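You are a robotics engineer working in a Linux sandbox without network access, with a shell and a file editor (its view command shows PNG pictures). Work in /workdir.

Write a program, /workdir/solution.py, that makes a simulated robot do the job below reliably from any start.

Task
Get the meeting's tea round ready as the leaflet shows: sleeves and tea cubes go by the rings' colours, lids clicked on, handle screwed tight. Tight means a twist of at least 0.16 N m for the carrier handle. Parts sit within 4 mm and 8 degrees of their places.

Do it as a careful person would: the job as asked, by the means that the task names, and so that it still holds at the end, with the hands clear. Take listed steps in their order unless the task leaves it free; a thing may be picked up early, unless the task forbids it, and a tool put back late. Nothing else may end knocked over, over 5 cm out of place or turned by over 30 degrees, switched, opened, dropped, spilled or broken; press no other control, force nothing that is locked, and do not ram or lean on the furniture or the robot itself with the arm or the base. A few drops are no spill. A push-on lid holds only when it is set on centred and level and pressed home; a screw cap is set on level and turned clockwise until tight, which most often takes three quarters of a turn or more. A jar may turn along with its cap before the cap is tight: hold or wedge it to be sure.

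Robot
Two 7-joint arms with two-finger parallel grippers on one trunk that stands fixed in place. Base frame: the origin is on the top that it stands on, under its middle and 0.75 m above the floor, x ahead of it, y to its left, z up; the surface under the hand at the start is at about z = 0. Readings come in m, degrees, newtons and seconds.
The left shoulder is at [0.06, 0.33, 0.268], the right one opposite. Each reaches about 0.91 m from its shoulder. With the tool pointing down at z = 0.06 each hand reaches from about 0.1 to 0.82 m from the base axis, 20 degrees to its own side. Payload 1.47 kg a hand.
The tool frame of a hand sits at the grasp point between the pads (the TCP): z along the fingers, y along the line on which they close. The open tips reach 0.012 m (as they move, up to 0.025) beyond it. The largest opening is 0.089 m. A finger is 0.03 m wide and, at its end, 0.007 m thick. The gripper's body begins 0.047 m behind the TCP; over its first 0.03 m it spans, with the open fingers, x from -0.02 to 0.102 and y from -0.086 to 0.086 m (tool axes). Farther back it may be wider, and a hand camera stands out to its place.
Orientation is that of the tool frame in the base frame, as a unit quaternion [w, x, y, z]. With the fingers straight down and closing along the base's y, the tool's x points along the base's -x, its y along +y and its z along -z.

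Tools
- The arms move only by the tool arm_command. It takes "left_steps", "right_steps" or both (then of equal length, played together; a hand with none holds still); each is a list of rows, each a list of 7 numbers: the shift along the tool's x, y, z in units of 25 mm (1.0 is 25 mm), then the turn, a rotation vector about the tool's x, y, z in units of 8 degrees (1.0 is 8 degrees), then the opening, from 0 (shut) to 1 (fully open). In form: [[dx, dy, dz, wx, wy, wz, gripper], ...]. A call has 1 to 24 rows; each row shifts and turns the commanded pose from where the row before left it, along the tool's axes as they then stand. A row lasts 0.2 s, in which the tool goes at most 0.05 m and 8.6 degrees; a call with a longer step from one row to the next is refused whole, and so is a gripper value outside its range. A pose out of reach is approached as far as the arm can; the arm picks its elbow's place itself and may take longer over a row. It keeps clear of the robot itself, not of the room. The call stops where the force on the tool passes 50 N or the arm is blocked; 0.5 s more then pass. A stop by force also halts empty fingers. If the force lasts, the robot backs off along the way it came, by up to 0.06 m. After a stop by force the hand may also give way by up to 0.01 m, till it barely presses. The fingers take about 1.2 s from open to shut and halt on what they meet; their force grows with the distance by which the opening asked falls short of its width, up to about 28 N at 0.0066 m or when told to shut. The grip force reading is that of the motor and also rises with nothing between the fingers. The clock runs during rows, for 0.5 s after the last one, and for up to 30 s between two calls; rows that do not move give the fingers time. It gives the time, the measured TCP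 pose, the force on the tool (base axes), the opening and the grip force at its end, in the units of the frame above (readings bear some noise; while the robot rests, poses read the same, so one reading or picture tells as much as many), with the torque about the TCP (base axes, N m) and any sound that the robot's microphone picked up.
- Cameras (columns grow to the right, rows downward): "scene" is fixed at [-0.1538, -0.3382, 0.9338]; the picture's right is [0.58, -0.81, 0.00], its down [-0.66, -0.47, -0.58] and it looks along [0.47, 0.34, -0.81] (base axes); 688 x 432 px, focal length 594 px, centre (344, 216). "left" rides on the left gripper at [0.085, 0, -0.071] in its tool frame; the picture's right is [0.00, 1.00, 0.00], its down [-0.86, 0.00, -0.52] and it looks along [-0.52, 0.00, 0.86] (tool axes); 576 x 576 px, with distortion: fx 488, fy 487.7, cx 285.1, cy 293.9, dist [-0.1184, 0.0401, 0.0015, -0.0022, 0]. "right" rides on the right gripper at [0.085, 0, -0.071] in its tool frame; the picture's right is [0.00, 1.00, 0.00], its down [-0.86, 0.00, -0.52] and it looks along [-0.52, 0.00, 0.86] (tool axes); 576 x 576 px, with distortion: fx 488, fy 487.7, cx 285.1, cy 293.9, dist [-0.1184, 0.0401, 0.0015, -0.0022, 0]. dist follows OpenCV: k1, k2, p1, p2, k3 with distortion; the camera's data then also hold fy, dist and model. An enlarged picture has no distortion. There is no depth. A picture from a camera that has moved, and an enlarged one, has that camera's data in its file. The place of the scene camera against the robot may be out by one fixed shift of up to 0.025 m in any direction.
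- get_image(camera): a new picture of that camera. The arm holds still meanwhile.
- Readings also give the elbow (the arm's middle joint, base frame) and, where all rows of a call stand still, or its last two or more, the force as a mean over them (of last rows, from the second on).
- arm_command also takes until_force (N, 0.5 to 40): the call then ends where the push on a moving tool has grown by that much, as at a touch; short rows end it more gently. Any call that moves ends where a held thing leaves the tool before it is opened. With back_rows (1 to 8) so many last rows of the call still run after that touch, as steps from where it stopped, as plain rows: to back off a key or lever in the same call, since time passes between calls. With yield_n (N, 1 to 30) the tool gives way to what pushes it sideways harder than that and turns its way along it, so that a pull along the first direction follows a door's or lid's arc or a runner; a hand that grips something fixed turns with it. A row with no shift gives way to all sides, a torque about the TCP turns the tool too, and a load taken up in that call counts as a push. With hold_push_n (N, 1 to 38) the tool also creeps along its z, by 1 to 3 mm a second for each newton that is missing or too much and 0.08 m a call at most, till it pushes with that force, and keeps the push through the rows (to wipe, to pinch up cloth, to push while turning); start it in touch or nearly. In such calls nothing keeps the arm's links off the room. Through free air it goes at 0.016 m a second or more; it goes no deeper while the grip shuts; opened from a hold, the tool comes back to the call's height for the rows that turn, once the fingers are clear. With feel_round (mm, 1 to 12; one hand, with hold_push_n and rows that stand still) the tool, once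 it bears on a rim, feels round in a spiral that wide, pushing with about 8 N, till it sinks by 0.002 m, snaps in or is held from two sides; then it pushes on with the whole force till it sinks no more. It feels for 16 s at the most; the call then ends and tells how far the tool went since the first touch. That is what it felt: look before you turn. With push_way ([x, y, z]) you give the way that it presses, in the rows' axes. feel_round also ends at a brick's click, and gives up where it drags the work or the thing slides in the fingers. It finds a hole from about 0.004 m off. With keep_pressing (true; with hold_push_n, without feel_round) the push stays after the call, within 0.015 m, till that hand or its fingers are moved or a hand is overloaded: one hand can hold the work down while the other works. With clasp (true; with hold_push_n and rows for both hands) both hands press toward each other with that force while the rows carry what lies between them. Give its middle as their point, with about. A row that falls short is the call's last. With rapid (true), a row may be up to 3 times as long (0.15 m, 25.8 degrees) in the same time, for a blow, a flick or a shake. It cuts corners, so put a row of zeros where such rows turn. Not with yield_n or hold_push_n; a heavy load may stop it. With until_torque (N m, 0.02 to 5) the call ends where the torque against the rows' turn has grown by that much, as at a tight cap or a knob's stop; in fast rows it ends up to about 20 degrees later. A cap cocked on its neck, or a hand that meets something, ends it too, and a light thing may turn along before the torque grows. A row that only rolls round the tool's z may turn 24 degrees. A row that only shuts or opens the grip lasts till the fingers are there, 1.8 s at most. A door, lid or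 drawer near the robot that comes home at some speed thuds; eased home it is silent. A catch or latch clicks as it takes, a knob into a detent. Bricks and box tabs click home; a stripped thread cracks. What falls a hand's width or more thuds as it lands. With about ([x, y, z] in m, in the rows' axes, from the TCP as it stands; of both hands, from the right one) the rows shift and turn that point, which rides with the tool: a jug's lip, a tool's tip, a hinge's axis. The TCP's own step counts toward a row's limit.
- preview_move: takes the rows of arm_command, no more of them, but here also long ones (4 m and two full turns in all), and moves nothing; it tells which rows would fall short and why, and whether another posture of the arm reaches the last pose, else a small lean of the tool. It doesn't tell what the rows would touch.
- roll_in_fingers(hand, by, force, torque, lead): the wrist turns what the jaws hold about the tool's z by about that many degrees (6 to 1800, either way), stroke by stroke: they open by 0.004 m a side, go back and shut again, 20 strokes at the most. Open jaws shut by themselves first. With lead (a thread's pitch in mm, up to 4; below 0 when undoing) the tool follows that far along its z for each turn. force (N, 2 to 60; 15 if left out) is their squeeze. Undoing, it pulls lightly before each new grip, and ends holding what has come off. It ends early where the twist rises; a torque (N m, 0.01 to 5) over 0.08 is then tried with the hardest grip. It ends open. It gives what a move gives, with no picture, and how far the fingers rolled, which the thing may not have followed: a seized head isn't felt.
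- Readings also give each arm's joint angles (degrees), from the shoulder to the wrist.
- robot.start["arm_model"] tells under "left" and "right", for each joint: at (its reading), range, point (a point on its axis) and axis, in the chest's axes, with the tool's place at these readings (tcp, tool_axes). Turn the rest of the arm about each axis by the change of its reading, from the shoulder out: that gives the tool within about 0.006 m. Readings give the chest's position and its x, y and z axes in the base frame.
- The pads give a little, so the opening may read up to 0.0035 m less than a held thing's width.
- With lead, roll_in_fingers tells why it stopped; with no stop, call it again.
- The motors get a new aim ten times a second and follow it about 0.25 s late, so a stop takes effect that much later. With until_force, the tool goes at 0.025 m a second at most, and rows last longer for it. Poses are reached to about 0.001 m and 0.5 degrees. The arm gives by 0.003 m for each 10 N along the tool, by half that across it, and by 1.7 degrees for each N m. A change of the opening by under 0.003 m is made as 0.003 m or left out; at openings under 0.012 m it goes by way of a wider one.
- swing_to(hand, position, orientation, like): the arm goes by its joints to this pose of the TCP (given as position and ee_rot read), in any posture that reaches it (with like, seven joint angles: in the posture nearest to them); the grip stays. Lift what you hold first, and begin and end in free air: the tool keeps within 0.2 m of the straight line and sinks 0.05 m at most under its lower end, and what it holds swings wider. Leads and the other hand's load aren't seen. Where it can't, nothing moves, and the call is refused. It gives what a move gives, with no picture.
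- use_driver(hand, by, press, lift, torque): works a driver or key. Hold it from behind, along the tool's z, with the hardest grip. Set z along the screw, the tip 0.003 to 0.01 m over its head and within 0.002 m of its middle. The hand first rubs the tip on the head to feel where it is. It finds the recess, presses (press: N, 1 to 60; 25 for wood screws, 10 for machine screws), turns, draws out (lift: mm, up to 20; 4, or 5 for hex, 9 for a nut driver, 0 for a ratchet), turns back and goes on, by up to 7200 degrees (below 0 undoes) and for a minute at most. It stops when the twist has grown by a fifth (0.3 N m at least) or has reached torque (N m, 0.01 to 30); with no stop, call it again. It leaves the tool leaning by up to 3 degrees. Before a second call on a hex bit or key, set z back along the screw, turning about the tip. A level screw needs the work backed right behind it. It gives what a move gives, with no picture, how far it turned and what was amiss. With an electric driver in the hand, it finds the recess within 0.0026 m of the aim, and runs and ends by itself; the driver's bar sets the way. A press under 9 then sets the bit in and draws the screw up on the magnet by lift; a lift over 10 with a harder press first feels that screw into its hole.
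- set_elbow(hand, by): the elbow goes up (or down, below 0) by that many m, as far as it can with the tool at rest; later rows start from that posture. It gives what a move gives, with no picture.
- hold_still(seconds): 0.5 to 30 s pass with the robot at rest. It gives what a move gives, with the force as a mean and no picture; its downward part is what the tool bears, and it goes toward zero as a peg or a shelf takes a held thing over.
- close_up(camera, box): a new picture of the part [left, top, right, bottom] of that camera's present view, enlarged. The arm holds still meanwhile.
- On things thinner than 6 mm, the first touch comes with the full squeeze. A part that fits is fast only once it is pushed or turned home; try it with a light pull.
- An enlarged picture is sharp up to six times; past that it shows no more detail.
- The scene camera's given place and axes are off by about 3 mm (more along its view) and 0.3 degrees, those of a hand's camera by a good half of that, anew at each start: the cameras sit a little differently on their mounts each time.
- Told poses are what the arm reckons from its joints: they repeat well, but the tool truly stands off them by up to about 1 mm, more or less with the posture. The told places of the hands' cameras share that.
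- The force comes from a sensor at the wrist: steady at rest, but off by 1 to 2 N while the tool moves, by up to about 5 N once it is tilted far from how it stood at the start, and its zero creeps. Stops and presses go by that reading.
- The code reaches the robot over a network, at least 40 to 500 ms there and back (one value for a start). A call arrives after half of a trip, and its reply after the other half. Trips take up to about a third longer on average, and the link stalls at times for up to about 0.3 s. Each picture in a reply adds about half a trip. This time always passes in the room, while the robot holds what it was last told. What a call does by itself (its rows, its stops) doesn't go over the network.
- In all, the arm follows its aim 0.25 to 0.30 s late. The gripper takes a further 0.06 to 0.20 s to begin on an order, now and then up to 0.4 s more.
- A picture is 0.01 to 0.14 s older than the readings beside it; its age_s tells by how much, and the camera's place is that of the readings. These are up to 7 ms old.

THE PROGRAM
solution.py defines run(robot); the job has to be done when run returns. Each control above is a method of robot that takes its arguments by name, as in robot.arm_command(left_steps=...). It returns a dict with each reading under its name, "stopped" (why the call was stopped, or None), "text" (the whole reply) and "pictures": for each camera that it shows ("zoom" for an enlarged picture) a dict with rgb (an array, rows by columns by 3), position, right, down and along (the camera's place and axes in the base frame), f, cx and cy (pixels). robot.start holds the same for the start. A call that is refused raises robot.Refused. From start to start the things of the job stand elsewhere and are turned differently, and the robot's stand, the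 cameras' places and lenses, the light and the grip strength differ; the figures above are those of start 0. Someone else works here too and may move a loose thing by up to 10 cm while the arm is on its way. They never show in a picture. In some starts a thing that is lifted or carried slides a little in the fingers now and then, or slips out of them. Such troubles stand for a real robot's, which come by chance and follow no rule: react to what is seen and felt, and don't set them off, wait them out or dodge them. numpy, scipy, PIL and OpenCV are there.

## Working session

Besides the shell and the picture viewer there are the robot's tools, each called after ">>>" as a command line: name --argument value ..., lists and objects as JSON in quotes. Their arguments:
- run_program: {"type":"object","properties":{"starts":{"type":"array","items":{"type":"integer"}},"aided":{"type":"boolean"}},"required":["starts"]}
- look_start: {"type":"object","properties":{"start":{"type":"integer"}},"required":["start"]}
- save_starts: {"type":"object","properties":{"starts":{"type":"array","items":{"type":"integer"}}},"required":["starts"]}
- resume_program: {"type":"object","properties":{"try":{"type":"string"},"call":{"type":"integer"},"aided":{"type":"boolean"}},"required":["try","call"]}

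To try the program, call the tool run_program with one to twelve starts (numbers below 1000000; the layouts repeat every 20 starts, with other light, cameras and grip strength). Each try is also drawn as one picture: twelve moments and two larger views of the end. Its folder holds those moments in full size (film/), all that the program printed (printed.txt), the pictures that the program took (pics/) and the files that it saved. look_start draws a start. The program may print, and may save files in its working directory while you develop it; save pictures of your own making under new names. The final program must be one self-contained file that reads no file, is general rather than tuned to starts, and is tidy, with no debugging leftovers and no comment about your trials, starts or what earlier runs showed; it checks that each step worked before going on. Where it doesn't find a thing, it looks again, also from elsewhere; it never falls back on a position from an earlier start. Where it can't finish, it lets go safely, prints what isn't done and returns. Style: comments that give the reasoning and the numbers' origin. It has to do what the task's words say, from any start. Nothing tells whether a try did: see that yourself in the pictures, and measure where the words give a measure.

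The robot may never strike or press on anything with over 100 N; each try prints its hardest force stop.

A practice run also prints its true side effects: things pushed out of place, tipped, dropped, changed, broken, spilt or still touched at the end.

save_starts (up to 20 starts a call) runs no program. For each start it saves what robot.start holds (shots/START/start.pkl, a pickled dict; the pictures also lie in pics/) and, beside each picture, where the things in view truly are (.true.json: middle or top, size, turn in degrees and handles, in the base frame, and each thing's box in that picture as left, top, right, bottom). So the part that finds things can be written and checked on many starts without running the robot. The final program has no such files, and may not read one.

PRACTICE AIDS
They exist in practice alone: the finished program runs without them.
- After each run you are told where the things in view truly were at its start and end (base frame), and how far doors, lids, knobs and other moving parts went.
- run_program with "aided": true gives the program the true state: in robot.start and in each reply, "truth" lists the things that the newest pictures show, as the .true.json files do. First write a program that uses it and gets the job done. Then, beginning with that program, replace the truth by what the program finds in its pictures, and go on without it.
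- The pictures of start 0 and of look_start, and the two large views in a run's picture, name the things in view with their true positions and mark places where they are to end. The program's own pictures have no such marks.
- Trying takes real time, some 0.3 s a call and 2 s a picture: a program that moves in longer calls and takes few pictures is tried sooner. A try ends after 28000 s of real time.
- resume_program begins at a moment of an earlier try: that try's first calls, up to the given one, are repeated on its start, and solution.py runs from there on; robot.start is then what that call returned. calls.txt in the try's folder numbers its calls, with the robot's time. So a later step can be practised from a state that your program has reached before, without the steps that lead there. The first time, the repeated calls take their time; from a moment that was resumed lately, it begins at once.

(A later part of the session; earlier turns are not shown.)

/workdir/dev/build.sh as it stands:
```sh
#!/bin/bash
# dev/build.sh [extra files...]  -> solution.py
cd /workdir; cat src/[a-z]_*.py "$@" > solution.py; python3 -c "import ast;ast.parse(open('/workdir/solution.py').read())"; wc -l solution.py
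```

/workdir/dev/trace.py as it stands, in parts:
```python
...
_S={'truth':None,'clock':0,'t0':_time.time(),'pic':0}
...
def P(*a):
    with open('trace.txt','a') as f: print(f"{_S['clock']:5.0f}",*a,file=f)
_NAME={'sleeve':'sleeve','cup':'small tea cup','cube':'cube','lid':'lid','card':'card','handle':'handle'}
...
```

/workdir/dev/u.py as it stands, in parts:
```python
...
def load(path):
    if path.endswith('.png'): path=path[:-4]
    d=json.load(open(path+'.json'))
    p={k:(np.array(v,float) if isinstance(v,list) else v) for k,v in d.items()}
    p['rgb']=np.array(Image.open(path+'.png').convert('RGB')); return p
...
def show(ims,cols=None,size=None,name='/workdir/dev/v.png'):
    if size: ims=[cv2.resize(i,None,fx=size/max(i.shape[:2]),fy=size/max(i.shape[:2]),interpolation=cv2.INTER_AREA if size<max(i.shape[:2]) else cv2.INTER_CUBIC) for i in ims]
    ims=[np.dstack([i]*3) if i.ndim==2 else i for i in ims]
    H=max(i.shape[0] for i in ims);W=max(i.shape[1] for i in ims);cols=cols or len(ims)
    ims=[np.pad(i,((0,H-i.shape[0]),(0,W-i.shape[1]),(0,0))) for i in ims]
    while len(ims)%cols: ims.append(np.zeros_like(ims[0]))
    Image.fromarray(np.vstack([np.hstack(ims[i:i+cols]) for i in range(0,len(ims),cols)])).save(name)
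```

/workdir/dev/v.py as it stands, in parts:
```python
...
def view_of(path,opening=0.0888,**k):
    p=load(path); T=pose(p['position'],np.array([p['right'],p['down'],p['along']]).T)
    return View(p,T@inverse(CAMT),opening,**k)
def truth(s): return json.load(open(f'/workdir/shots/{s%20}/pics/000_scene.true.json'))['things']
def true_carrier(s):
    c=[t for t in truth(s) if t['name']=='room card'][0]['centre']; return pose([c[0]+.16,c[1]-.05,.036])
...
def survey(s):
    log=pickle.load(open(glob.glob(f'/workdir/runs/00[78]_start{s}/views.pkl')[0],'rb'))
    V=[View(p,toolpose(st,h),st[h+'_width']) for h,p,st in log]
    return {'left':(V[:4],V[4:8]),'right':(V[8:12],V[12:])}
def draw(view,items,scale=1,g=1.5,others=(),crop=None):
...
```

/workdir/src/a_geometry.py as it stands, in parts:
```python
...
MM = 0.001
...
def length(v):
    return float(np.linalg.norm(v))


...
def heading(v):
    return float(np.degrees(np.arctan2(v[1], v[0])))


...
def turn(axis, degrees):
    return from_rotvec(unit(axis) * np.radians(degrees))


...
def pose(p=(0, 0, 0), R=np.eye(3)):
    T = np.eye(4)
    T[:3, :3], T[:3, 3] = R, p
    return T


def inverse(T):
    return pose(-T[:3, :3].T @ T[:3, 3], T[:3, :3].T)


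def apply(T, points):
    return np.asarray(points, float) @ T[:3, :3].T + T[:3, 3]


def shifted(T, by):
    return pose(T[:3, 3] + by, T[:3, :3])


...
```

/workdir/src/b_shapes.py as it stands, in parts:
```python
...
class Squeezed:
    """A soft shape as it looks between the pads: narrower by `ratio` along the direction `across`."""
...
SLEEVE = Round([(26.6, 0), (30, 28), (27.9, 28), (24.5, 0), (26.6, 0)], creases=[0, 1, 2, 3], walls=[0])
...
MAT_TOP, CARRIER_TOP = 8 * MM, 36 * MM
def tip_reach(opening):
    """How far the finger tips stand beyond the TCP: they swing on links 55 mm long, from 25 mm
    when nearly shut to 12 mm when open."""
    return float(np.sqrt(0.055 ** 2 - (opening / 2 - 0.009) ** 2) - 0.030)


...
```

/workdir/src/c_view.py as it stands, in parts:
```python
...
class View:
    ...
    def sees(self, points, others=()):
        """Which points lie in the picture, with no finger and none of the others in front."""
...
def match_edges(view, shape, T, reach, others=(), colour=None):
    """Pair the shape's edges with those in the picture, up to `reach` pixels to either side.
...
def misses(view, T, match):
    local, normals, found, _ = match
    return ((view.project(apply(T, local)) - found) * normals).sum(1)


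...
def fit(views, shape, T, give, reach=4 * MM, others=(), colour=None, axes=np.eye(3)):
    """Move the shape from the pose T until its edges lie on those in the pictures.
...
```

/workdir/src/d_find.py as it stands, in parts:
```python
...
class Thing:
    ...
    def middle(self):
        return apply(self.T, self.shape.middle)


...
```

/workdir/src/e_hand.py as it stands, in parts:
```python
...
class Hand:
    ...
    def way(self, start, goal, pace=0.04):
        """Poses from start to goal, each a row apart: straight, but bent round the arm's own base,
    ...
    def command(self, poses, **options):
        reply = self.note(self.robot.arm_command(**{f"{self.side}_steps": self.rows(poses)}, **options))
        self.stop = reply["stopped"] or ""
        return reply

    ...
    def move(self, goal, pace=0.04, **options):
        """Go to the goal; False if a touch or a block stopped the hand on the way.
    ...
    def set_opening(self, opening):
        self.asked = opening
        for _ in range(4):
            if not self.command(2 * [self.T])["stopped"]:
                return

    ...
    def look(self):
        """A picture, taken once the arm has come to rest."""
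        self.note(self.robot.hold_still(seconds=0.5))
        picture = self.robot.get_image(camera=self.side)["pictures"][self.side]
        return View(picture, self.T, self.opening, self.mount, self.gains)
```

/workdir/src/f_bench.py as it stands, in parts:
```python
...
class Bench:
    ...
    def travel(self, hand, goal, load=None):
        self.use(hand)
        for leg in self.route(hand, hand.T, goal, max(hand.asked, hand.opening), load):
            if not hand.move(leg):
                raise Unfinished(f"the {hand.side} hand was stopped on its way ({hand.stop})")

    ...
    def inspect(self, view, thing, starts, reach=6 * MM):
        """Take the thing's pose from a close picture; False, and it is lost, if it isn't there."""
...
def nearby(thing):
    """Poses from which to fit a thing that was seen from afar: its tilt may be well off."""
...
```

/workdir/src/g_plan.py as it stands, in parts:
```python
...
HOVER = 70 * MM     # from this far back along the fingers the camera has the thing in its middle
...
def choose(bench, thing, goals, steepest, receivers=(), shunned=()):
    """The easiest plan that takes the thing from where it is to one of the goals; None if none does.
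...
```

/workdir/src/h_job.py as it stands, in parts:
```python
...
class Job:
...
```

```bash
cd /workdir && cat dev/u.py dev/sheet.py dev/v.py dev/lg.py | head -120; ls runs/013_start0/pics | head -80 | tr '\n' ' '; grep -n "" runs/013_start0/calls.txt | sed -n 132,146p | cut -c1-200
```

```text
import json,numpy as np,cv2,sys,glob,pickle,os
from PIL import Image
sys.path.insert(0,'/workdir/dev')
from base import *
np.set_printoptions(precision=4,suppress=True,linewidth=170)
def load(path):
    if path.endswith('.png'): path=path[:-4]
    d=json.load(open(path+'.json'))
    p={k:(np.array(v,float) if isinstance(v,list) else v) for k,v in d.items()}
    p['rgb']=np.array(Image.open(path+'.png').convert('RGB')); return p
def ray(pic,u,v):
    x=(u-pic['cx'])/pic['f']; y=(v-pic['cy'])/pic.get('fy',pic['f'])
    if 'dist' in pic:
        x,y=cv2.undistortPoints(np.array([[[x,y]]],float),np.eye(3),np.array(pic['dist']))[0,0]
    d=pic['along']+x*pic['right']+y*pic['down']; return d/np.linalg.norm(d)
def atz(pic,u,v,z):
    d=ray(pic,u,v); return pic['position']+d*(z-pic['position'][2])/d[2]
def tri(obs):
    A=np.zeros((3,3));b=np.zeros(3)
    for pic,u,v in obs:
        d=ray(pic,u,v);M=np.eye(3)-np.outer(d,d);A+=M;b+=M@pic['position']
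    return np.linalg.solve(A,b)
def gam(im,g=1.6): return (255*(im/255.)**(1/g)).astype('uint8')
def show(ims,cols=None,size=None,name='/workdir/dev/v.png'):
    if size: ims=[cv2.resize(i,None,fx=size/max(i.shape[:2]),fy=size/max(i.shape[:2]),interpolation=cv2.INTER_AREA if size<max(i.shape[:2]) else cv2.INTER_CUBIC) for i in ims]
    ims=[np.dstack([i]*3) if i.ndim==2 else i for i in ims]
    H=max(i.shape[0] for i in ims);W=max(i.shape[1] for i in ims);cols=cols or len(ims)
    ims=[np.pad(i,((0,H-i.shape[0]),(0,W-i.shape[1]),(0,0))) for i in ims]
    while len(ims)%cols: ims.append(np.zeros_like(ims[0]))
    Image.fromarray(np.vstack([np.hstack(ims[i:i+cols]) for i in range(0,len(ims),cols)])).save(name)
import sys,glob
from PIL import Image
import numpy as np,cv2,os
# usage: sheet.py cols size gain flip files...
cols,size,gain,flip=int(sys.argv[1]),int(sys.argv[2]),float(sys.argv[3]),int(sys.argv[4])
ims=[]
for f in sys.argv[5:]:
    im=np.array(Image.open(f).convert('RGB'))
    if flip: im=im[::-1,::-1]
    im=(255*np.clip(im/255.,0,1)**(1/gain)).astype('uint8')
    s=size/max(im.shape[:2]); im=cv2.resize(im,None,fx=s,fy=s,interpolation=cv2.INTER_AREA if s<1 else cv2.INTER_CUBIC)
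    cv2.putText(im,os.path.basename(f)[:-4],(3,14),0,0.45,(255,255,0),1)
    ims.append(im)
H=max(i.shape[0] for i in ims)
ims=[np.pad(i,((0,H-i.shape[0]),(0,size-i.shape[1]),(0,0))) for i in ims]
while len(ims)%cols: ims.append(np.zeros_like(ims[0]))
Image.fromarray(np.vstack([np.hstack(ims[i:i+cols]) for i in range(0,len(ims),cols)])).save('/workdir/dev/v.png')
import sys,glob,pickle,json,time
import numpy as np,cv2
from PIL import Image
np.set_printoptions(precision=4,suppress=True,linewidth=170)
exec(''.join(open(f).read() for f in sorted(glob.glob('/workdir/src/[a-z]_*.py'))))
sys.path.insert(0,'/workdir/dev')
from u import load,show,gam
def toolpose(st,h):
    q=st[h+'_ee_rot']; return pose(st[h+'_position'],Rotation.from_quat([*q[1:],q[0]]).as_matrix())
CAMT=pose([0.085,0,-0.071],np.array([[0,1,0],[-0.856,0,-0.517],[-0.517,0,0.856]]).T)
def view_of(path,opening=0.0888,**k):
    p=load(path); T=pose(p['position'],np.array([p['right'],p['down'],p['along']]).T)
    return View(p,T@inverse(CAMT),opening,**k)
def truth(s): return json.load(open(f'/workdir/shots/{s%20}/pics/000_scene.true.json'))['things']
def true_carrier(s):
    c=[t for t in truth(s) if t['name']=='room card'][0]['centre']; return pose([c[0]+.16,c[1]-.05,.036])
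SURV=[7,2,3,4,5,9,10,11,14,15,16,17,19]
def survey(s):
    log=pickle.load(open(glob.glob(f'/workdir/runs/00[78]_start{s}/views.pkl')[0],'rb'))
    V=[View(p,toolpose(st,h),st[h+'_width']) for h,p,st in log]
    return {'left':(V[:4],V[4:8]),'right':(V[8:12],V[12:])}
def draw(view,items,scale=1,g=1.5,others=(),crop=None):
    im=cv2.resize(gam(np.clip(view.raw,0,255),g),None,fx=scale,fy=scale,interpolation=cv2.INTER_CUBIC)
    for it in items:
        shape,T=it[:2]
        P=apply(T,shape.edges(apply(inverse(T),view.eye))[0]); P=P[view.sees(P,others)]
        for u in (view.project(P)+.5)*scale-.5: cv2.circle(im,(int(round(u[0]*16)),int(round(u[1]*16))),14,it[2] if len(it)>2 else (255,0,255),-1,cv2.LINE_AA,4)
    if crop is not None:
        c=view.project(crop[0]); r=crop[1]/view.pixel_size(crop[0])*scale
        im=cv2.getRectSubPix(im,(int(2*r),int(2*r)),tuple(map(float,c*scale)))
    return im
from v import *
# lg.py run cols size tag-substr...
run=glob.glob(f'/workdir/runs/{sys.argv[1]}*')[0]; L=pickle.load(open(run+'/log.pkl','rb'))
ims=[]
for tag,side,pic,T,w,tr in L:
    if any(k in tag for k in sys.argv[4:]):
        im=gam(np.array(pic['rgb']),1.7); im=np.ascontiguousarray(im[::-1,::-1]); s=int(sys.argv[3]); im=cv2.resize(im,None,fx=s/max(im.shape),fy=s/max(im.shape),interpolation=cv2.INTER_AREA)
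        cv2.putText(im,tag,(3,14),0,0.5,(255,0,255),1); ims.append(im)
show(ims,int(sys.argv[2])); print([l[0] for l in L])
000_left.json 000_left.png 000_right.json 000_right.png 000_scene.json 000_scene.png 006_left.json 006_left.png 009_left.json 009_left.png 013_left.json 013_left.png 017_left.json 017_left.png 020_left.json 020_left.png 026_left.json 026_left.png 030_left.json 030_left.png 033_left.json 033_left.png 037_left.json 037_left.png 042_right.json 042_right.png 046_right.json 046_right.png 049_right.json 049_right.png 053_right.json 053_right.png 058_right.json 058_right.png 062_right.json 062_right.png 065_right.json 065_right.png 069_right.json 069_right.png 074_right.json 074_right.png 081_right.json 081_right.png 088_right.json 088_right.png 099_right.json 099_right.png 103_right.json 103_right.png 109_right.json 109_right.png 116_right.json 116_right.png 123_right.json 123_right.png 130_left.json 130_left.png 136_left.json 136_left.png 143_left.json 143_left.png 153_left.json 153_left.png 157_left.json 157_left.png 163_left.json 163_left.png 171_left.json 171_left.png 181_left.json 181_left.png 185_left.json 185_left.png 190_left.json 190_left.png 195_left.json 195_left.png 202_left.json 202_left.png 132:132 203.7 s preview_move
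133:133 204.6 s arm_command
134:134 208.1 s arm_command
135:135 209.3 s hold_still
136:136 209.6 s get_image
137:137 211.6 s arm_command
138:138 213.3 s arm_command
139:139 214.4 s arm_command
140:140 216.3 s arm_command
141:141 217.3 s arm_command
142:142 218.4 s hold_still
143:143 218.6 s get_image
144:144 220.4 s arm_command
145:145 221.7 s arm_command
146:146 223.0 s arm_command
```

```bash
cd /workdir && cat > dev/pics.py <<'EOF'
import glob,re,os
def pic_of(run,call):
    """file of the picture that call number `call` took"""
    run=glob.glob(f'/workdir/runs/{run}')[0]
    calls=[int(l.split()[0]) for l in open(run+'/calls.txt') if 'get_image' in l or 'close_up' in l]
    files=sorted((f for f in glob.glob(run+'/pics/*.png') if not os.path.basename(f).startswith('000_')),key=lambda f:int(os.path.basename(f).split('_')[0]))
    assert len(files)==len(calls),(len(files),len(calls))
    return files[calls.index(call)]
if __name__=='__main__':
    import sys
    print(' '.join(pic_of(sys.argv[1],int(c)) for c in sys.argv[2:]))
EOF
python3 dev/sheet.py 3 500 1.5 1 $(python3 dev/pics.py 013_start0 136 143 160 165 177 263)
```

```text
(no output)
```

View /workdir/dev/v.png

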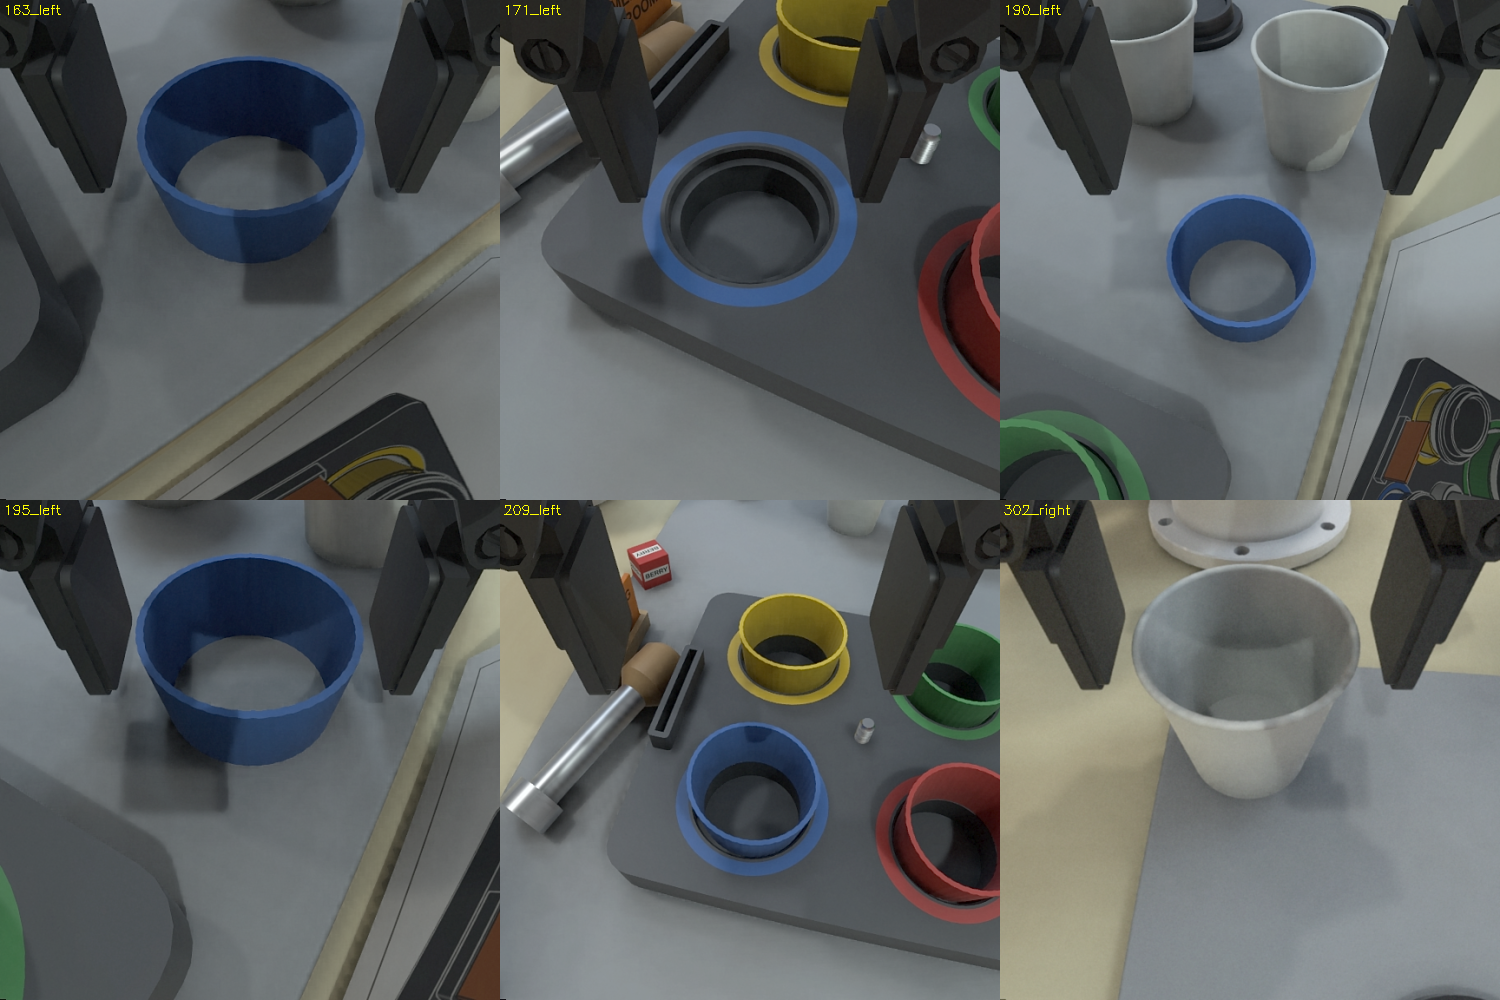

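```bash
cd /workdir && cat > dev/e1.py <<'EOF'
from v import *
from pics import pic_of
mount=pose(np.array([-0.7,1.4,-2.4])*MM)
for c,p in ((131,(452,210,8)),(136,(452,210,8)),(160,(452,210,8)),(165,(452,210,8)),(171,(334,0,48)),(177,(334,2,30)),(202,(334,2,30))):
    v=view_of(pic_of('013_start0',c),0.074,mount=mount)
    T0=pose(np.array(p)*MM); res=[]
    if not v.sees(T0[None,:3,3])[0]: continue
    for a in range(0,180,20):
        for r in (1,.98,.96,.94,.92):
            S=Squeezed(SLEEVE,turn(Z,a)@X,r)
            T=fit([v],S,T0,(5,5,1,.3,.3,.01),4*MM); m=match_edges(v,S,T,3); e=np.abs(misses(v,T,m))
            res.append((float((np.minimum(e,2)*m[3]).sum()/m[3].sum()),a,r,T[:3,3]*1000))
    res.sort(key=lambda r:r[0]); print(c,'closing',round(heading(v.tool[:3,1])%180),res[0],[r[0] for r in res if r[2]==1][0])
EOF
cd dev && python3 e1.py; sed -n 136,143p ../runs/013_start0/calls.txt; cat ../runs/013_start0/printed.txt | head
```

```text
131 closing 52 (0.13926156735843617, 0, 1, array([451.8784, 210.061 ,   7.1951])) 0.13926156735843617
136 closing 55 (0.18065023346955789, 0, 1, array([451.9756, 209.9729,   7.5517])) 0.18065023346955789
160 closing 21 (0.18864124217783407, 60, 0.96, array([451.6864, 209.9169,   7.238 ])) 0.8713339487950932
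165 closing 28 (0.21747359181776693, 60, 0.96, array([451.7731, 209.6745,   7.2765])) 1.075111483745621
171 closing 13 (0.23988661465193828, 40, 0.96, array([334.1998,  -0.2891,  47.9908])) 1.0105527245972288
177 closing 13 (0.2937848099826862, 40, 0.96, array([333.8686,   2.0537,  29.5258])) 0.7441739007743631
202 closing 45 (0.2199315742031892, 40, 0.96, array([334.0963,   2.2828,  29.7834])) 0.5600111523547648
136 209.6 s get_image
137 211.6 s arm_command
138 213.3 s arm_command
139 214.4 s arm_command
140 216.3 s arm_command
141 217.3 s arm_command
142 218.4 s hold_still
143 218.6 s get_image
Not finished: the blue cube could not be put into its place.
```

```bash
cd /workdir && cat > dev/e2.py <<'EOF'
from v import *
from pics import pic_of
ims=[]
for run,c,p,mt in (('013_start0',349,(229,-119,20),(-1.7,-.2,-1)),('013_start0',354,(229,-119,20),(-1.7,-.2,-1)),('013_start0',384,(430,98,98),(-1.7,-.2,-1)),('013_start0',392,(430,100,31),(-1.7,-.2,-1)),
   ('013_start0',399,(210,183,20),(-.7,1.4,-2.4)),('013_start0',404,(210,183,20),(-.7,1.4,-2.4)),('013_start0',434,(333,99,98),(-1.7,-.2,-1)),('013_start0',443,(334,98,31),(-1.7,-.2,-1)),
   ('013_start6',450,(289,-48,31),(.8,.5,-1.3)),('013_start6',312,(382,49,99),(.8,.5,-1.3)),('013_start7',450,(337,96,31),(.4,-1.1,0)),('013_start7',502,(334,7,31),(.2,1.8,-1))):
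    v=view_of(pic_of(run,c),0.038,mount=pose(np.array(mt)*MM))
    im=draw(v,[],2,1.5,crop=(np.array(p)*MM,34*MM)); ims.append(np.ascontiguousarray(im[::-1,::-1]))
show(ims,4,370)
EOF
cd dev && python3 e2.py
```

```text
(no output)
```

View /workdir/dev/v.png

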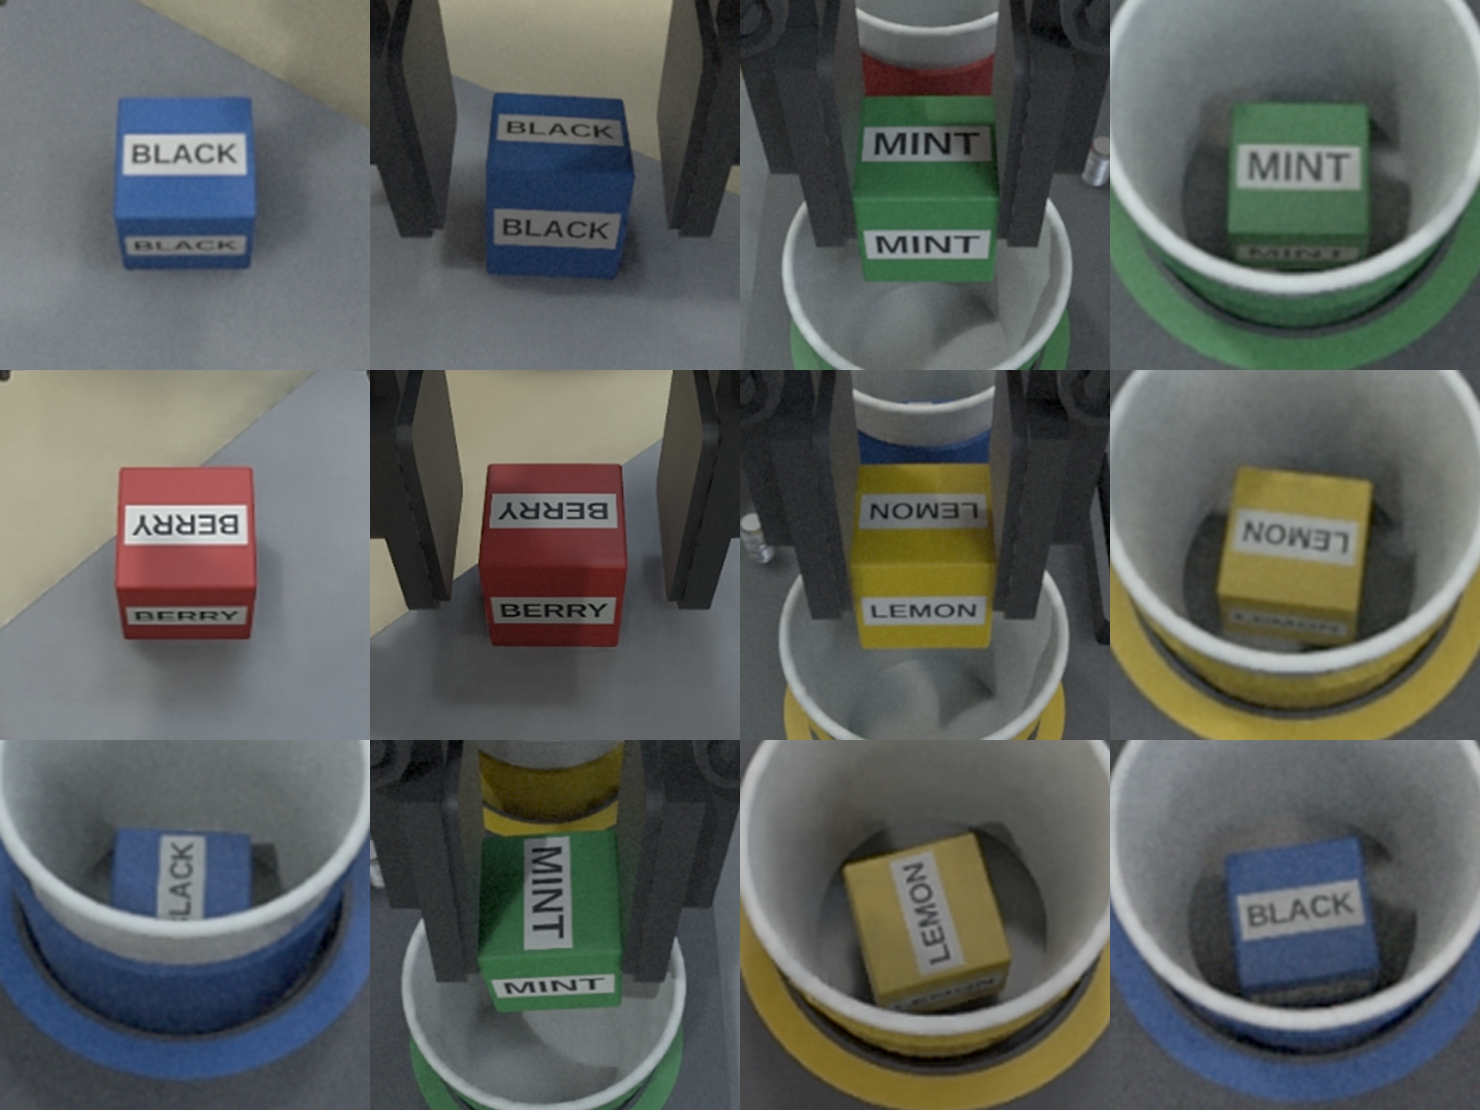

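```bash
cd /workdir && cat > dev/e3.py <<'EOF'
from v import *
M=pickle.load(open('mounts.pkl','rb'))
ims=[]
for s in (9,11,17,19):
    c=true_carrier(s)[:3,3]
    for t in truth(s):
        if 'cube' in t['name'] and t['tilt']>60:
            p=np.array(t['centre']); print(s,t['name'],p,t['tilt'],t['yaw'],'rel carrier',(p-c)[:2],{k:v for k,v in t.items() if k not in('name','centre','tilt','yaw','box')})
            S=survey(s); vs=[v for h in S for g in S[h] for v in g if v.sees(p[None])[0]]
            vs=sorted(vs,key=lambda v:(v.eye-p)[2]/length(v.eye-p))[:5]
            ims+=[draw(v,[],6,1.5,crop=(p,26*MM)) for v in vs]+[np.zeros((50,50,3),'uint8')]*(5-len(vs))
show(ims,5,260)
EOF
cd dev && python3 e3.py
```

```text
9 red tea cube [0.166 0.219 0.012] 90 23.0 rel carrier [-0.216  0.169] {'size': [0.024, 0.024, 0.024], 'foot_top_z': [0.0, 0.024]}
11 green tea cube [ 0.165 -0.23   0.012] 90 -167.0 rel carrier [-0.217 -0.28 ] {'size': [0.024, 0.024, 0.024], 'foot_top_z': [0.0, 0.024]}
17 green tea cube [ 0.118 -0.165  0.012] 90 -102.0 rel carrier [-0.214 -0.215] {'size': [0.024, 0.024, 0.024], 'foot_top_z': [0.0, 0.024]}
19 yellow tea cube [0.164 0.309 0.012] 90 102.0 rel carrier [-0.218  0.259] {'size': [0.024, 0.024, 0.024], 'foot_top_z': [0.0, 0.024]}
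```

View /workdir/dev/v.png

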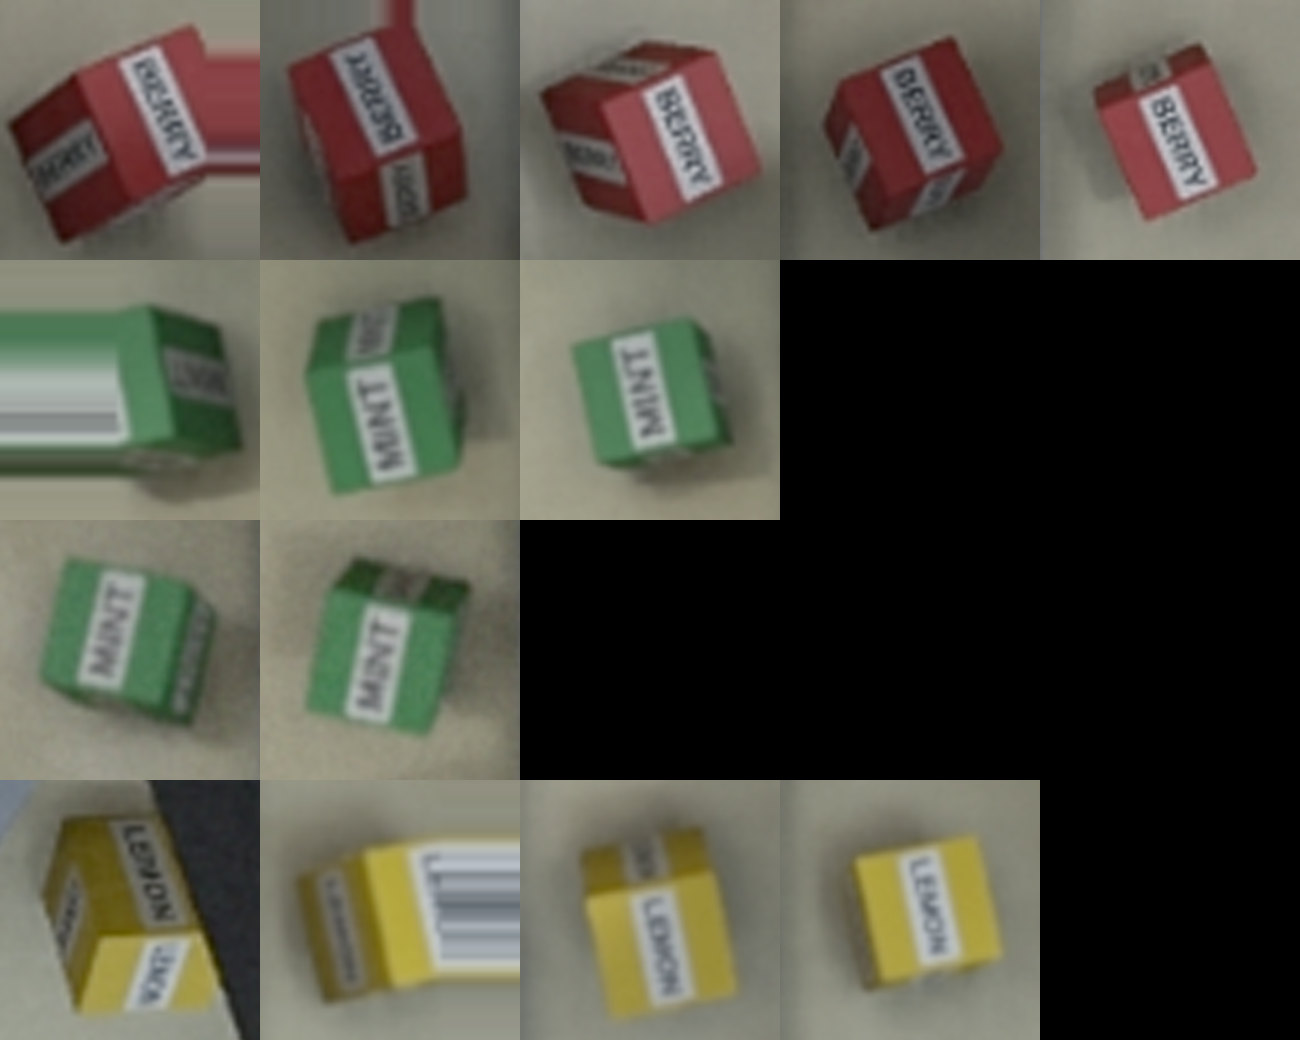

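```bash
cd /workdir && for s in 6 7 16; do echo "=== $s"; grep "plan" runs/013_start$s/trace.txt | grep -v "NONE\|lean0/0" | cut -c1-90; done; echo; grep -v "preview\|NONE\|  aim\|plan" runs/013_start16/trace.txt | grep -v "sleeve [01]\.\(9\|00\).* t0 " | grep -v "cup 0\.[789].* t0 .*tt0 $" | cut -c1-130 | head -60
```

```text
=== 6
  256 plan cup left cost3.1 lean12/12 roll4/-2 open76 goal[284, 48] cpu1.0 call158
  267 plan cup left cost3.1 lean12/12 roll-5/-11 open76 goal[284, 48] cpu1.0 call168
  344 plan cup right cost3.3 lean12/12 roll9/3 open76 goal[285, -48] cpu1.1 call220
  355 plan cup right cost2.9 lean12/12 roll8/1 open76 goal[285, -48] cpu0.9 call230
  430 plan green cube right cost10.3 lean12/12 roll-66/-50 open32 goal[380, 48] cpu0.5 cal
  442 plan green cube right cost5.3 lean14/12 roll-154/-50 open38 goal[380, 48] cpu0.3 cal
  499 plan red cube left cost4.0 lean11/12 roll-47/-40 open38 goal[380, -49] cpu0.3 call34
  515 plan red cube left cost2.9 lean12/12 roll-45/-40 open38 goal[380, -49] cpu0.2 call35
  554 plan yellow cube left cost3.5 lean12/12 roll-10/-38 open38 goal[284, 48] cpu0.2 call
  566 plan yellow cube left cost2.8 lean20/12 roll-9/-38 open38 goal[284, 48] cpu0.2 call3
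  606 plan blue cube right cost2.2 lean16/0 roll-77/-51 open38 goal[285, -48] cpu0.2 call4
  621 plan blue cube right cost3.6 lean12/12 roll-75/-51 open38 goal[285, -48] cpu0.2 call
  632 plan blue cube right cost4.5 lean12/12 roll-76/-51 open38 goal[285, -48] cpu0.3 call
=== 7
  296 plan cup left cost5.7 lean13/30 roll-18/-20 open76 goal[334, 98] cpu1.1 call162
  314 plan cup left cost7.2 lean21/30 roll22/10 open76 goal[334, 98] cpu1.3 call181
  330 plan cup left cost6.3 lean13/30 roll-18/-19 open76 goal[334, 98] cpu1.1 call195
  348 plan cup left cost7.2 lean21/30 roll22/17 open76 goal[334, 98] cpu1.3 call214
  365 plan cup left cost6.3 lean13/30 roll-18/-20 open76 goal[334, 98] cpu1.3 call228
  415 plan cup left cost1.6 lean19/0 roll1/5 open76 goal[335, 2] cpu1.4 call258
  424 plan cup left cost1.6 lean19/0 roll1/5 open76 goal[335, 2] cpu1.4 call264
  518 plan cup left cost6.6 lean21/30 roll23/70 open76 goal[334, 98] cpu1.2 call323
  535 plan cup left cost6.5 lean21/30 roll22/77 open76 goal[334, 98] cpu1.1 call339
  572 plan cup left cost8.6 lean13/30 roll-18/69 open76 goal[334, 98] cpu1.5 call369
  600 plan cup left cost11.0 lean13/30 roll-17/77 open76 goal[334, 98] cpu1.8 call406
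  716 plan blue cube left cost1.2 lean12/0 roll-39/-40 open38 goal[334, 2] cpu0.2 call475
=== 16
  266 plan cup right cost3.5 lean16/20 roll-9/-11 open76 goal[334, -98] cpu1.6 call178
  279 plan cup right cost3.5 lean11/20 roll-21/-16 open76 goal[334, -98] cpu1.6 call187
  342 plan cup left cost5.9 lean30/30 roll-3/-1 open76 goal[334, -3] cpu1.7 call239
  369 plan cup left cost5.9 lean30/30 roll-5/-3 open76 goal[334, -3] cpu1.8 call267
  383 plan cup left cost5.4 lean30/30 roll-5/-3 open76 goal[334, -3] cpu1.8 call282
  466 plan cup right cost3.8 lean20/20 roll6/12 open76 goal[430, -99] cpu1.6 call339
  480 plan cup right cost3.8 lean20/20 roll7/7 open76 goal[430, -99] cpu1.5 call348
  504 plan cup right cost4.4 lean29/20 roll35/42 open76 goal[430, -99] cpu1.6 call364
  519 plan cup right cost4.4 lean29/20 roll36/43 open76 goal[430, -99] cpu1.5 call374
  543 plan cup right cost4.7 lean8/30 roll-50/-62 open76 goal[430, -99] cpu1.5 call390
  554 plan cup right cost4.5 lean8/30 roll-49/-61 open76 goal[430, -99] cpu1.5 call400
  594 plan green cube right cost3.0 lean12/12 roll-39/-41 open38 goal[430, -3] cpu0.2 call
  603 plan green cube right cost3.0 lean12/12 roll-40/-41 open38 goal[430, -3] cpu0.2 call

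   24 calib left [1.0, 0.5, 0.8] [382.1, -50.8, 36.0] ['blue', 'yellow', 'red', 'green']
   61 calib right [0.3, -1.5, -0.0] [382.3, -50.8, 36.0] ['blue', 'yellow', 'red', 'green']
   80 search#56 cpu13 found 18 missing []
  107   take FAILED yellow sleeve
  135   touch -1.7 at [429.5, -98.9] F [0.2, 0.1, -0.2] 
  139   => red sleeve OK 0.15
  159   load#104 green sleeve 0.97 @[431, -2, 61] t1 err[-0.2, -0.5, -0.2] tt1 w 57.0 in tool [1.4, 0.2, 34.1] 
  166   touch -1.1 at [430.8, -1.9] F [0.0, -0.3, 0.5] 
  170   => green sleeve OK 0.16
  209   touch -1.7 at [334.7, -99.8] F [-0.1, 0.5, 1.3] 
  213   => blue sleeve OK 0.20
  226 search#148 cpu0 found ['yellow sleeve@[310, -205, 24] t0 err[0.0, -0.5, 2.1] tt0'] missing []
  255   touch -1.8 at [334.0, -3.0] F [0.0, 0.0, 0.4] 
  259   => yellow sleeve OK 0.15
  271   inspect#181 cup 0.79 @[181, -203, 36] t22 err[0.4, -0.6, 0.3] tt21 
  289   inspect#191 cup 0.00 @[181, -203, 36] t22 err[0.2, -0.7, -0.4] tt21 LOST
  292   take FAILED cup
  306    #203 arm_command {} | the held thing left the tool | {} [341.0, -321.5, 77.4] w 0.0665 F [-0.4, 0.5, 0.0] M [-0.07, -0.06
  313   load#209 cup 0.76 @[334, -99, 97] t1 err[0.2, -0.5, -0.8] tt0 w 57.7 in tool [-0.0, 0.1, 70.4] 
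  324   touch -2.0 at [334.6, -98.6] F [0.1, 0.1, 1.2] 
  328   => cup OK 0.40
  394    #287 arm_command {} | the held thing left the tool | {} [228.4, 272.1, 75.3] w 0.0584 F [0.8, 1.2, 1.1] M [-0.2, 0.04, 0.
  403   load#293 cup 0.8 @[334, -3, 97] t0 err[-0.4, 0.4, -0.8] tt0 w 57.7 in tool [29.0, -0.6, 62.5] 
  413   touch -1.7 at [335.7, -3.0] F [0.2, 1.7, 2.4] 
  417   => cup OK 0.18
  432    #313 arm_command {} | the held thing left the tool | {} [451.1, 204.4, 76.6] w 0.0661 F [0.1, 0.1, 0.4] M [-0.02, 0.02, -
  438   load#319 cup 0.85 @[432, -4, 101] t0 err[1.5, -2.1, 3.0] tt0 w 56.3 in tool [3.8, 0.3, 65.9] 
  448   touch 0.9 at [429.8, -3.7] F [0.2, 0.0, 0.1] stop
  452   => cup OK 0.26
  460 search#334 cpu0 found ['cup@[181, -203, 36] t22 err[-0.0, -1.1, -0.1] tt21'] missing []
  472   inspect#342 cup 0.82 @[181, -203, 37] t21 err[0.0, -0.6, 0.7] tt21 
  490   inspect#352 cup 0.00 @[181, -203, 36] t21 err[0.0, -0.8, -0.2] tt21 LOST
  494   take FAILED cup
  498 search#358 cpu0 found ['cup@[181, -203, 36] t22 err[-0.1, -1.0, -0.1] tt21'] missing []
  511   inspect#367 cup 0.81 @[181, -202, 37] t21 err[0.1, -0.4, 0.7] tt21 
  530   inspect#378 cup 0.00 @[181, -203, 36] t21 err[0.4, -0.9, -0.3] tt21 LOST
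  532   take FAILED cup
  537 search#384 cpu0 found ['cup@[181, -203, 36] t22 err[-0.0, -0.9, -0.1] tt21'] missing []
  548   inspect#393 cup 0.77 @[181, -203, 36] t22 err[0.1, -0.8, 0.2] tt21 
  563   inspect#404 cup 0.76 @[181, -203, 36] t21 err[-0.1, -0.6, -0.1] tt21 
  565    #405 arm_command {} | the held thing left the tool | {} [172.4, -202.3, 73.3] w 0.0581 F [0.5, 0.2, -0.2] M [-0.02, 0.1, 
  573   load#411 cup 0.54 @[431, -99, 99] t2 err[1.3, -1.0, 1.3] tt1 w 58.1 in tool [29.5, 0.3, 59.8] 
  584   touch 0.7 at [429.4, -98.3] F [0.3, 0.2, -0.3] stop
  588   => cup OK 0.34
  598   inspect#430 green cube 0.97 @[215, -293, 17] t0 err[-2.1, 0.6, -2.9] tt0 yaw-1 
  611   inspect#440 green cube 1.00 @[215, -293, 18] t0 err[-2.3, 0.8, -2.1] tt0 yaw0 
  620   load#446 green cube 1.0 @[430, -3, 97] t0 err[-2.1, -0.2, -2.3] tt0 yaw-0 w 24.1 in tool [2.3, 0.2, 27.0] 
  631   inspect#455 green cube 1.00 @[434, -3, 32] t6 err[0.5, -1.5, 0.5] tt0 yaw3 
  631   => green cube FAILED 0.90
  635   inspect#459 blue cube 1.00 @[271, -249, 17] t0 err[-1.6, 0.3, -3.2] tt0 yaw-0 
  652   inspect#467 blue cube 0.99 @[274, -248, 17] t0 err[0.7, 0.8, -2.5] tt0 yaw-0 
  660   load#473 blue cube 1.0 @[334, -99, 97] t0 err[-0.2, 0.9, -2.4] tt0 yaw-0 w 24.1 in tool [-1.2, -0.1, 27.5] 
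  672   inspect#482 blue cube 0.88 @[339, -103, 34] t5 err[0.8, -1.7, 2.5] tt0 yaw0 
  672   => blue cube FAILED 1.64
  676   inspect#486 yellow cube 1.00 @[222, 144, 19] t0 err[0.4, 0.2, -1.4] tt0 yaw1 
  682   inspect#491 yellow cube 1.00 @[222, 144, 19] t6 err[0.3, -0.5, -1.3] tt0 yaw0 
  689   load#497 yellow cube 0.95 @[333, -4, 98] t5 err[0.4, -1.9, 0.6] tt6 yaw-0 w 24.1 in tool [3.1, -0.0, 25.7] 
  701   inspect#506 yellow cube 1.00 @[331, -6, 31] t7 err[-1.2, -0.4, 0.3] tt0 yaw1 
  701   => yellow cube FAILED 3.19
  704   inspect#510 red cube 1.00 @[294, 105, 16] t0 err[0.1, 1.0, -3.6] tt0 yaw-0 
```

```bash
cd /workdir && cat > dev/x3.py <<'EOF'


# ---- experiment: ways of closing on soft things
def _oval(view,thing,T,across,ratios=(1,.985,.97,.955,.94,.92,.9)):
    res=[]
    for r in ratios:
        S=Squeezed(thing.shape,across,r)
        U=fit([view],S,T,(5,5,3,1,1,.01),3*MM); m=match_edges(view,S,U,3); e=np.abs(misses(view,U,m))
        res.append((float((np.minimum(e,2)*m[3]).sum()/max(m[3].sum(),1)),r,U))
    return min(res,key=lambda r:r[0])
def _true(thing,T):
    m=apply(T,thing.shape.middle)
    c=[u for u in _S['truth'] or [] if _NAME[thing.kind] in u['name']]
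    return min(c,key=lambda u:length(np.array(u['centre'])-m))
def _job(self):
    start=int(_os.getcwd().split('start')[-1]); name='ABCDEF'[(start//20)%6]
    steps={'A':[-3],'B':[1.5,-1.5],'C':[1,-2],'D':[.5,-2.5],'F':[3,0,-3],'E':None}[name]
    P('strategy',name,steps)
    b=self.bench; b.survey()
    things=[t for t in b.things if t.kind=='sleeve']+[t for t in b.things if t.kind=='cup' and t.T[0,3]>.3][:2]
    for t in sorted(things,key=lambda t:t.T[1,3]):
        if t.lost: continue
        plan=choose(b,t,[t.T],0)
        if plan is None: continue
        h=plan.hand; h.asked=plan.opening; b.travel(h,t.T@plan.hold@pose(-HOVER*Z))
        if not b.inspect(h.look(),t,nearby(t)): continue
        hold=plan.hold; W=plan.grip.width; opening=plan.opening
        if steps is None:
            if t.kind=='cup': continue
            pinch=hold[:3,1]*26.4*MM+20*MM*Z
            hold=pose(pinch,hold[:3,:3]@turn(X,7))@pose(-(tip_reach(.006)-7*MM)*Z); opening=20*MM
            if (hold[:3,2]@hold[:3,1]*0+(hold[:3,2]@plan.hold[:3,1]))>0: hold=pose(pinch,plan.hold[:3,:3]@turn(X,-7))@pose(-(tip_reach(.006)-7*MM)*Z)
            h.asked=opening; h.move(t.T@hold@pose(-HOVER*Z))
        for k in range(7):
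            G=t.T@hold; h.move(G,until_force=3); log=[]
            extra=0 if t.kind=='sleeve' or start%40<20 and 0 else (-2*MM if k%2 else 0)
            for s in ([W+s*MM+extra*(i==len(steps)-1) for i,s in enumerate(steps)] if steps else [0]):
                h.asked=s
                for _ in range(4):
                    r=h.command(2*[h.T]); log.append(f"{h.opening*1000:.1f}{'!' if r['stopped'] else ''}")
                    if not r['stopped']: break
            gf=r[h.side+'_gripper_force']
            h.command(h.way(h.T,shifted(h.T,20*MM*Z))); st=h.stop
            v=h.look(); T=h.T@inverse(hold); across=plan.hold[:3,1]
            e,ri,U=_oval(v,t,T,across); u=_true(t,T); dz=u['centre'][2]-apply(T,t.shape.middle)[2]
            h.move(shifted(G,.5*MM*Z)); h.set_opening(opening)
            v=h.look(); e2,ro,U=_oval(v,t,t.T,across); t.T=pose([*U[:2,3],MAT_TOP],t.T[:3,:3])
            P('cycle',name,t.kind,k,' '.join(log),'gf',gf,'lift!' if st else '',f"in-grip {ri} dz {dz*1000:.1f} tilt {u['tilt']} after {ro}")
            if abs(_true(t,t.T)['centre'][2]-t.middle[2])>.003: P('odd'); break
        h.move(h.T@pose(-HOVER*Z))
Job.run=_job
EOF
dev/build.sh dev/trace.py dev/x3.py
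```

```text
1646 solution.py
```

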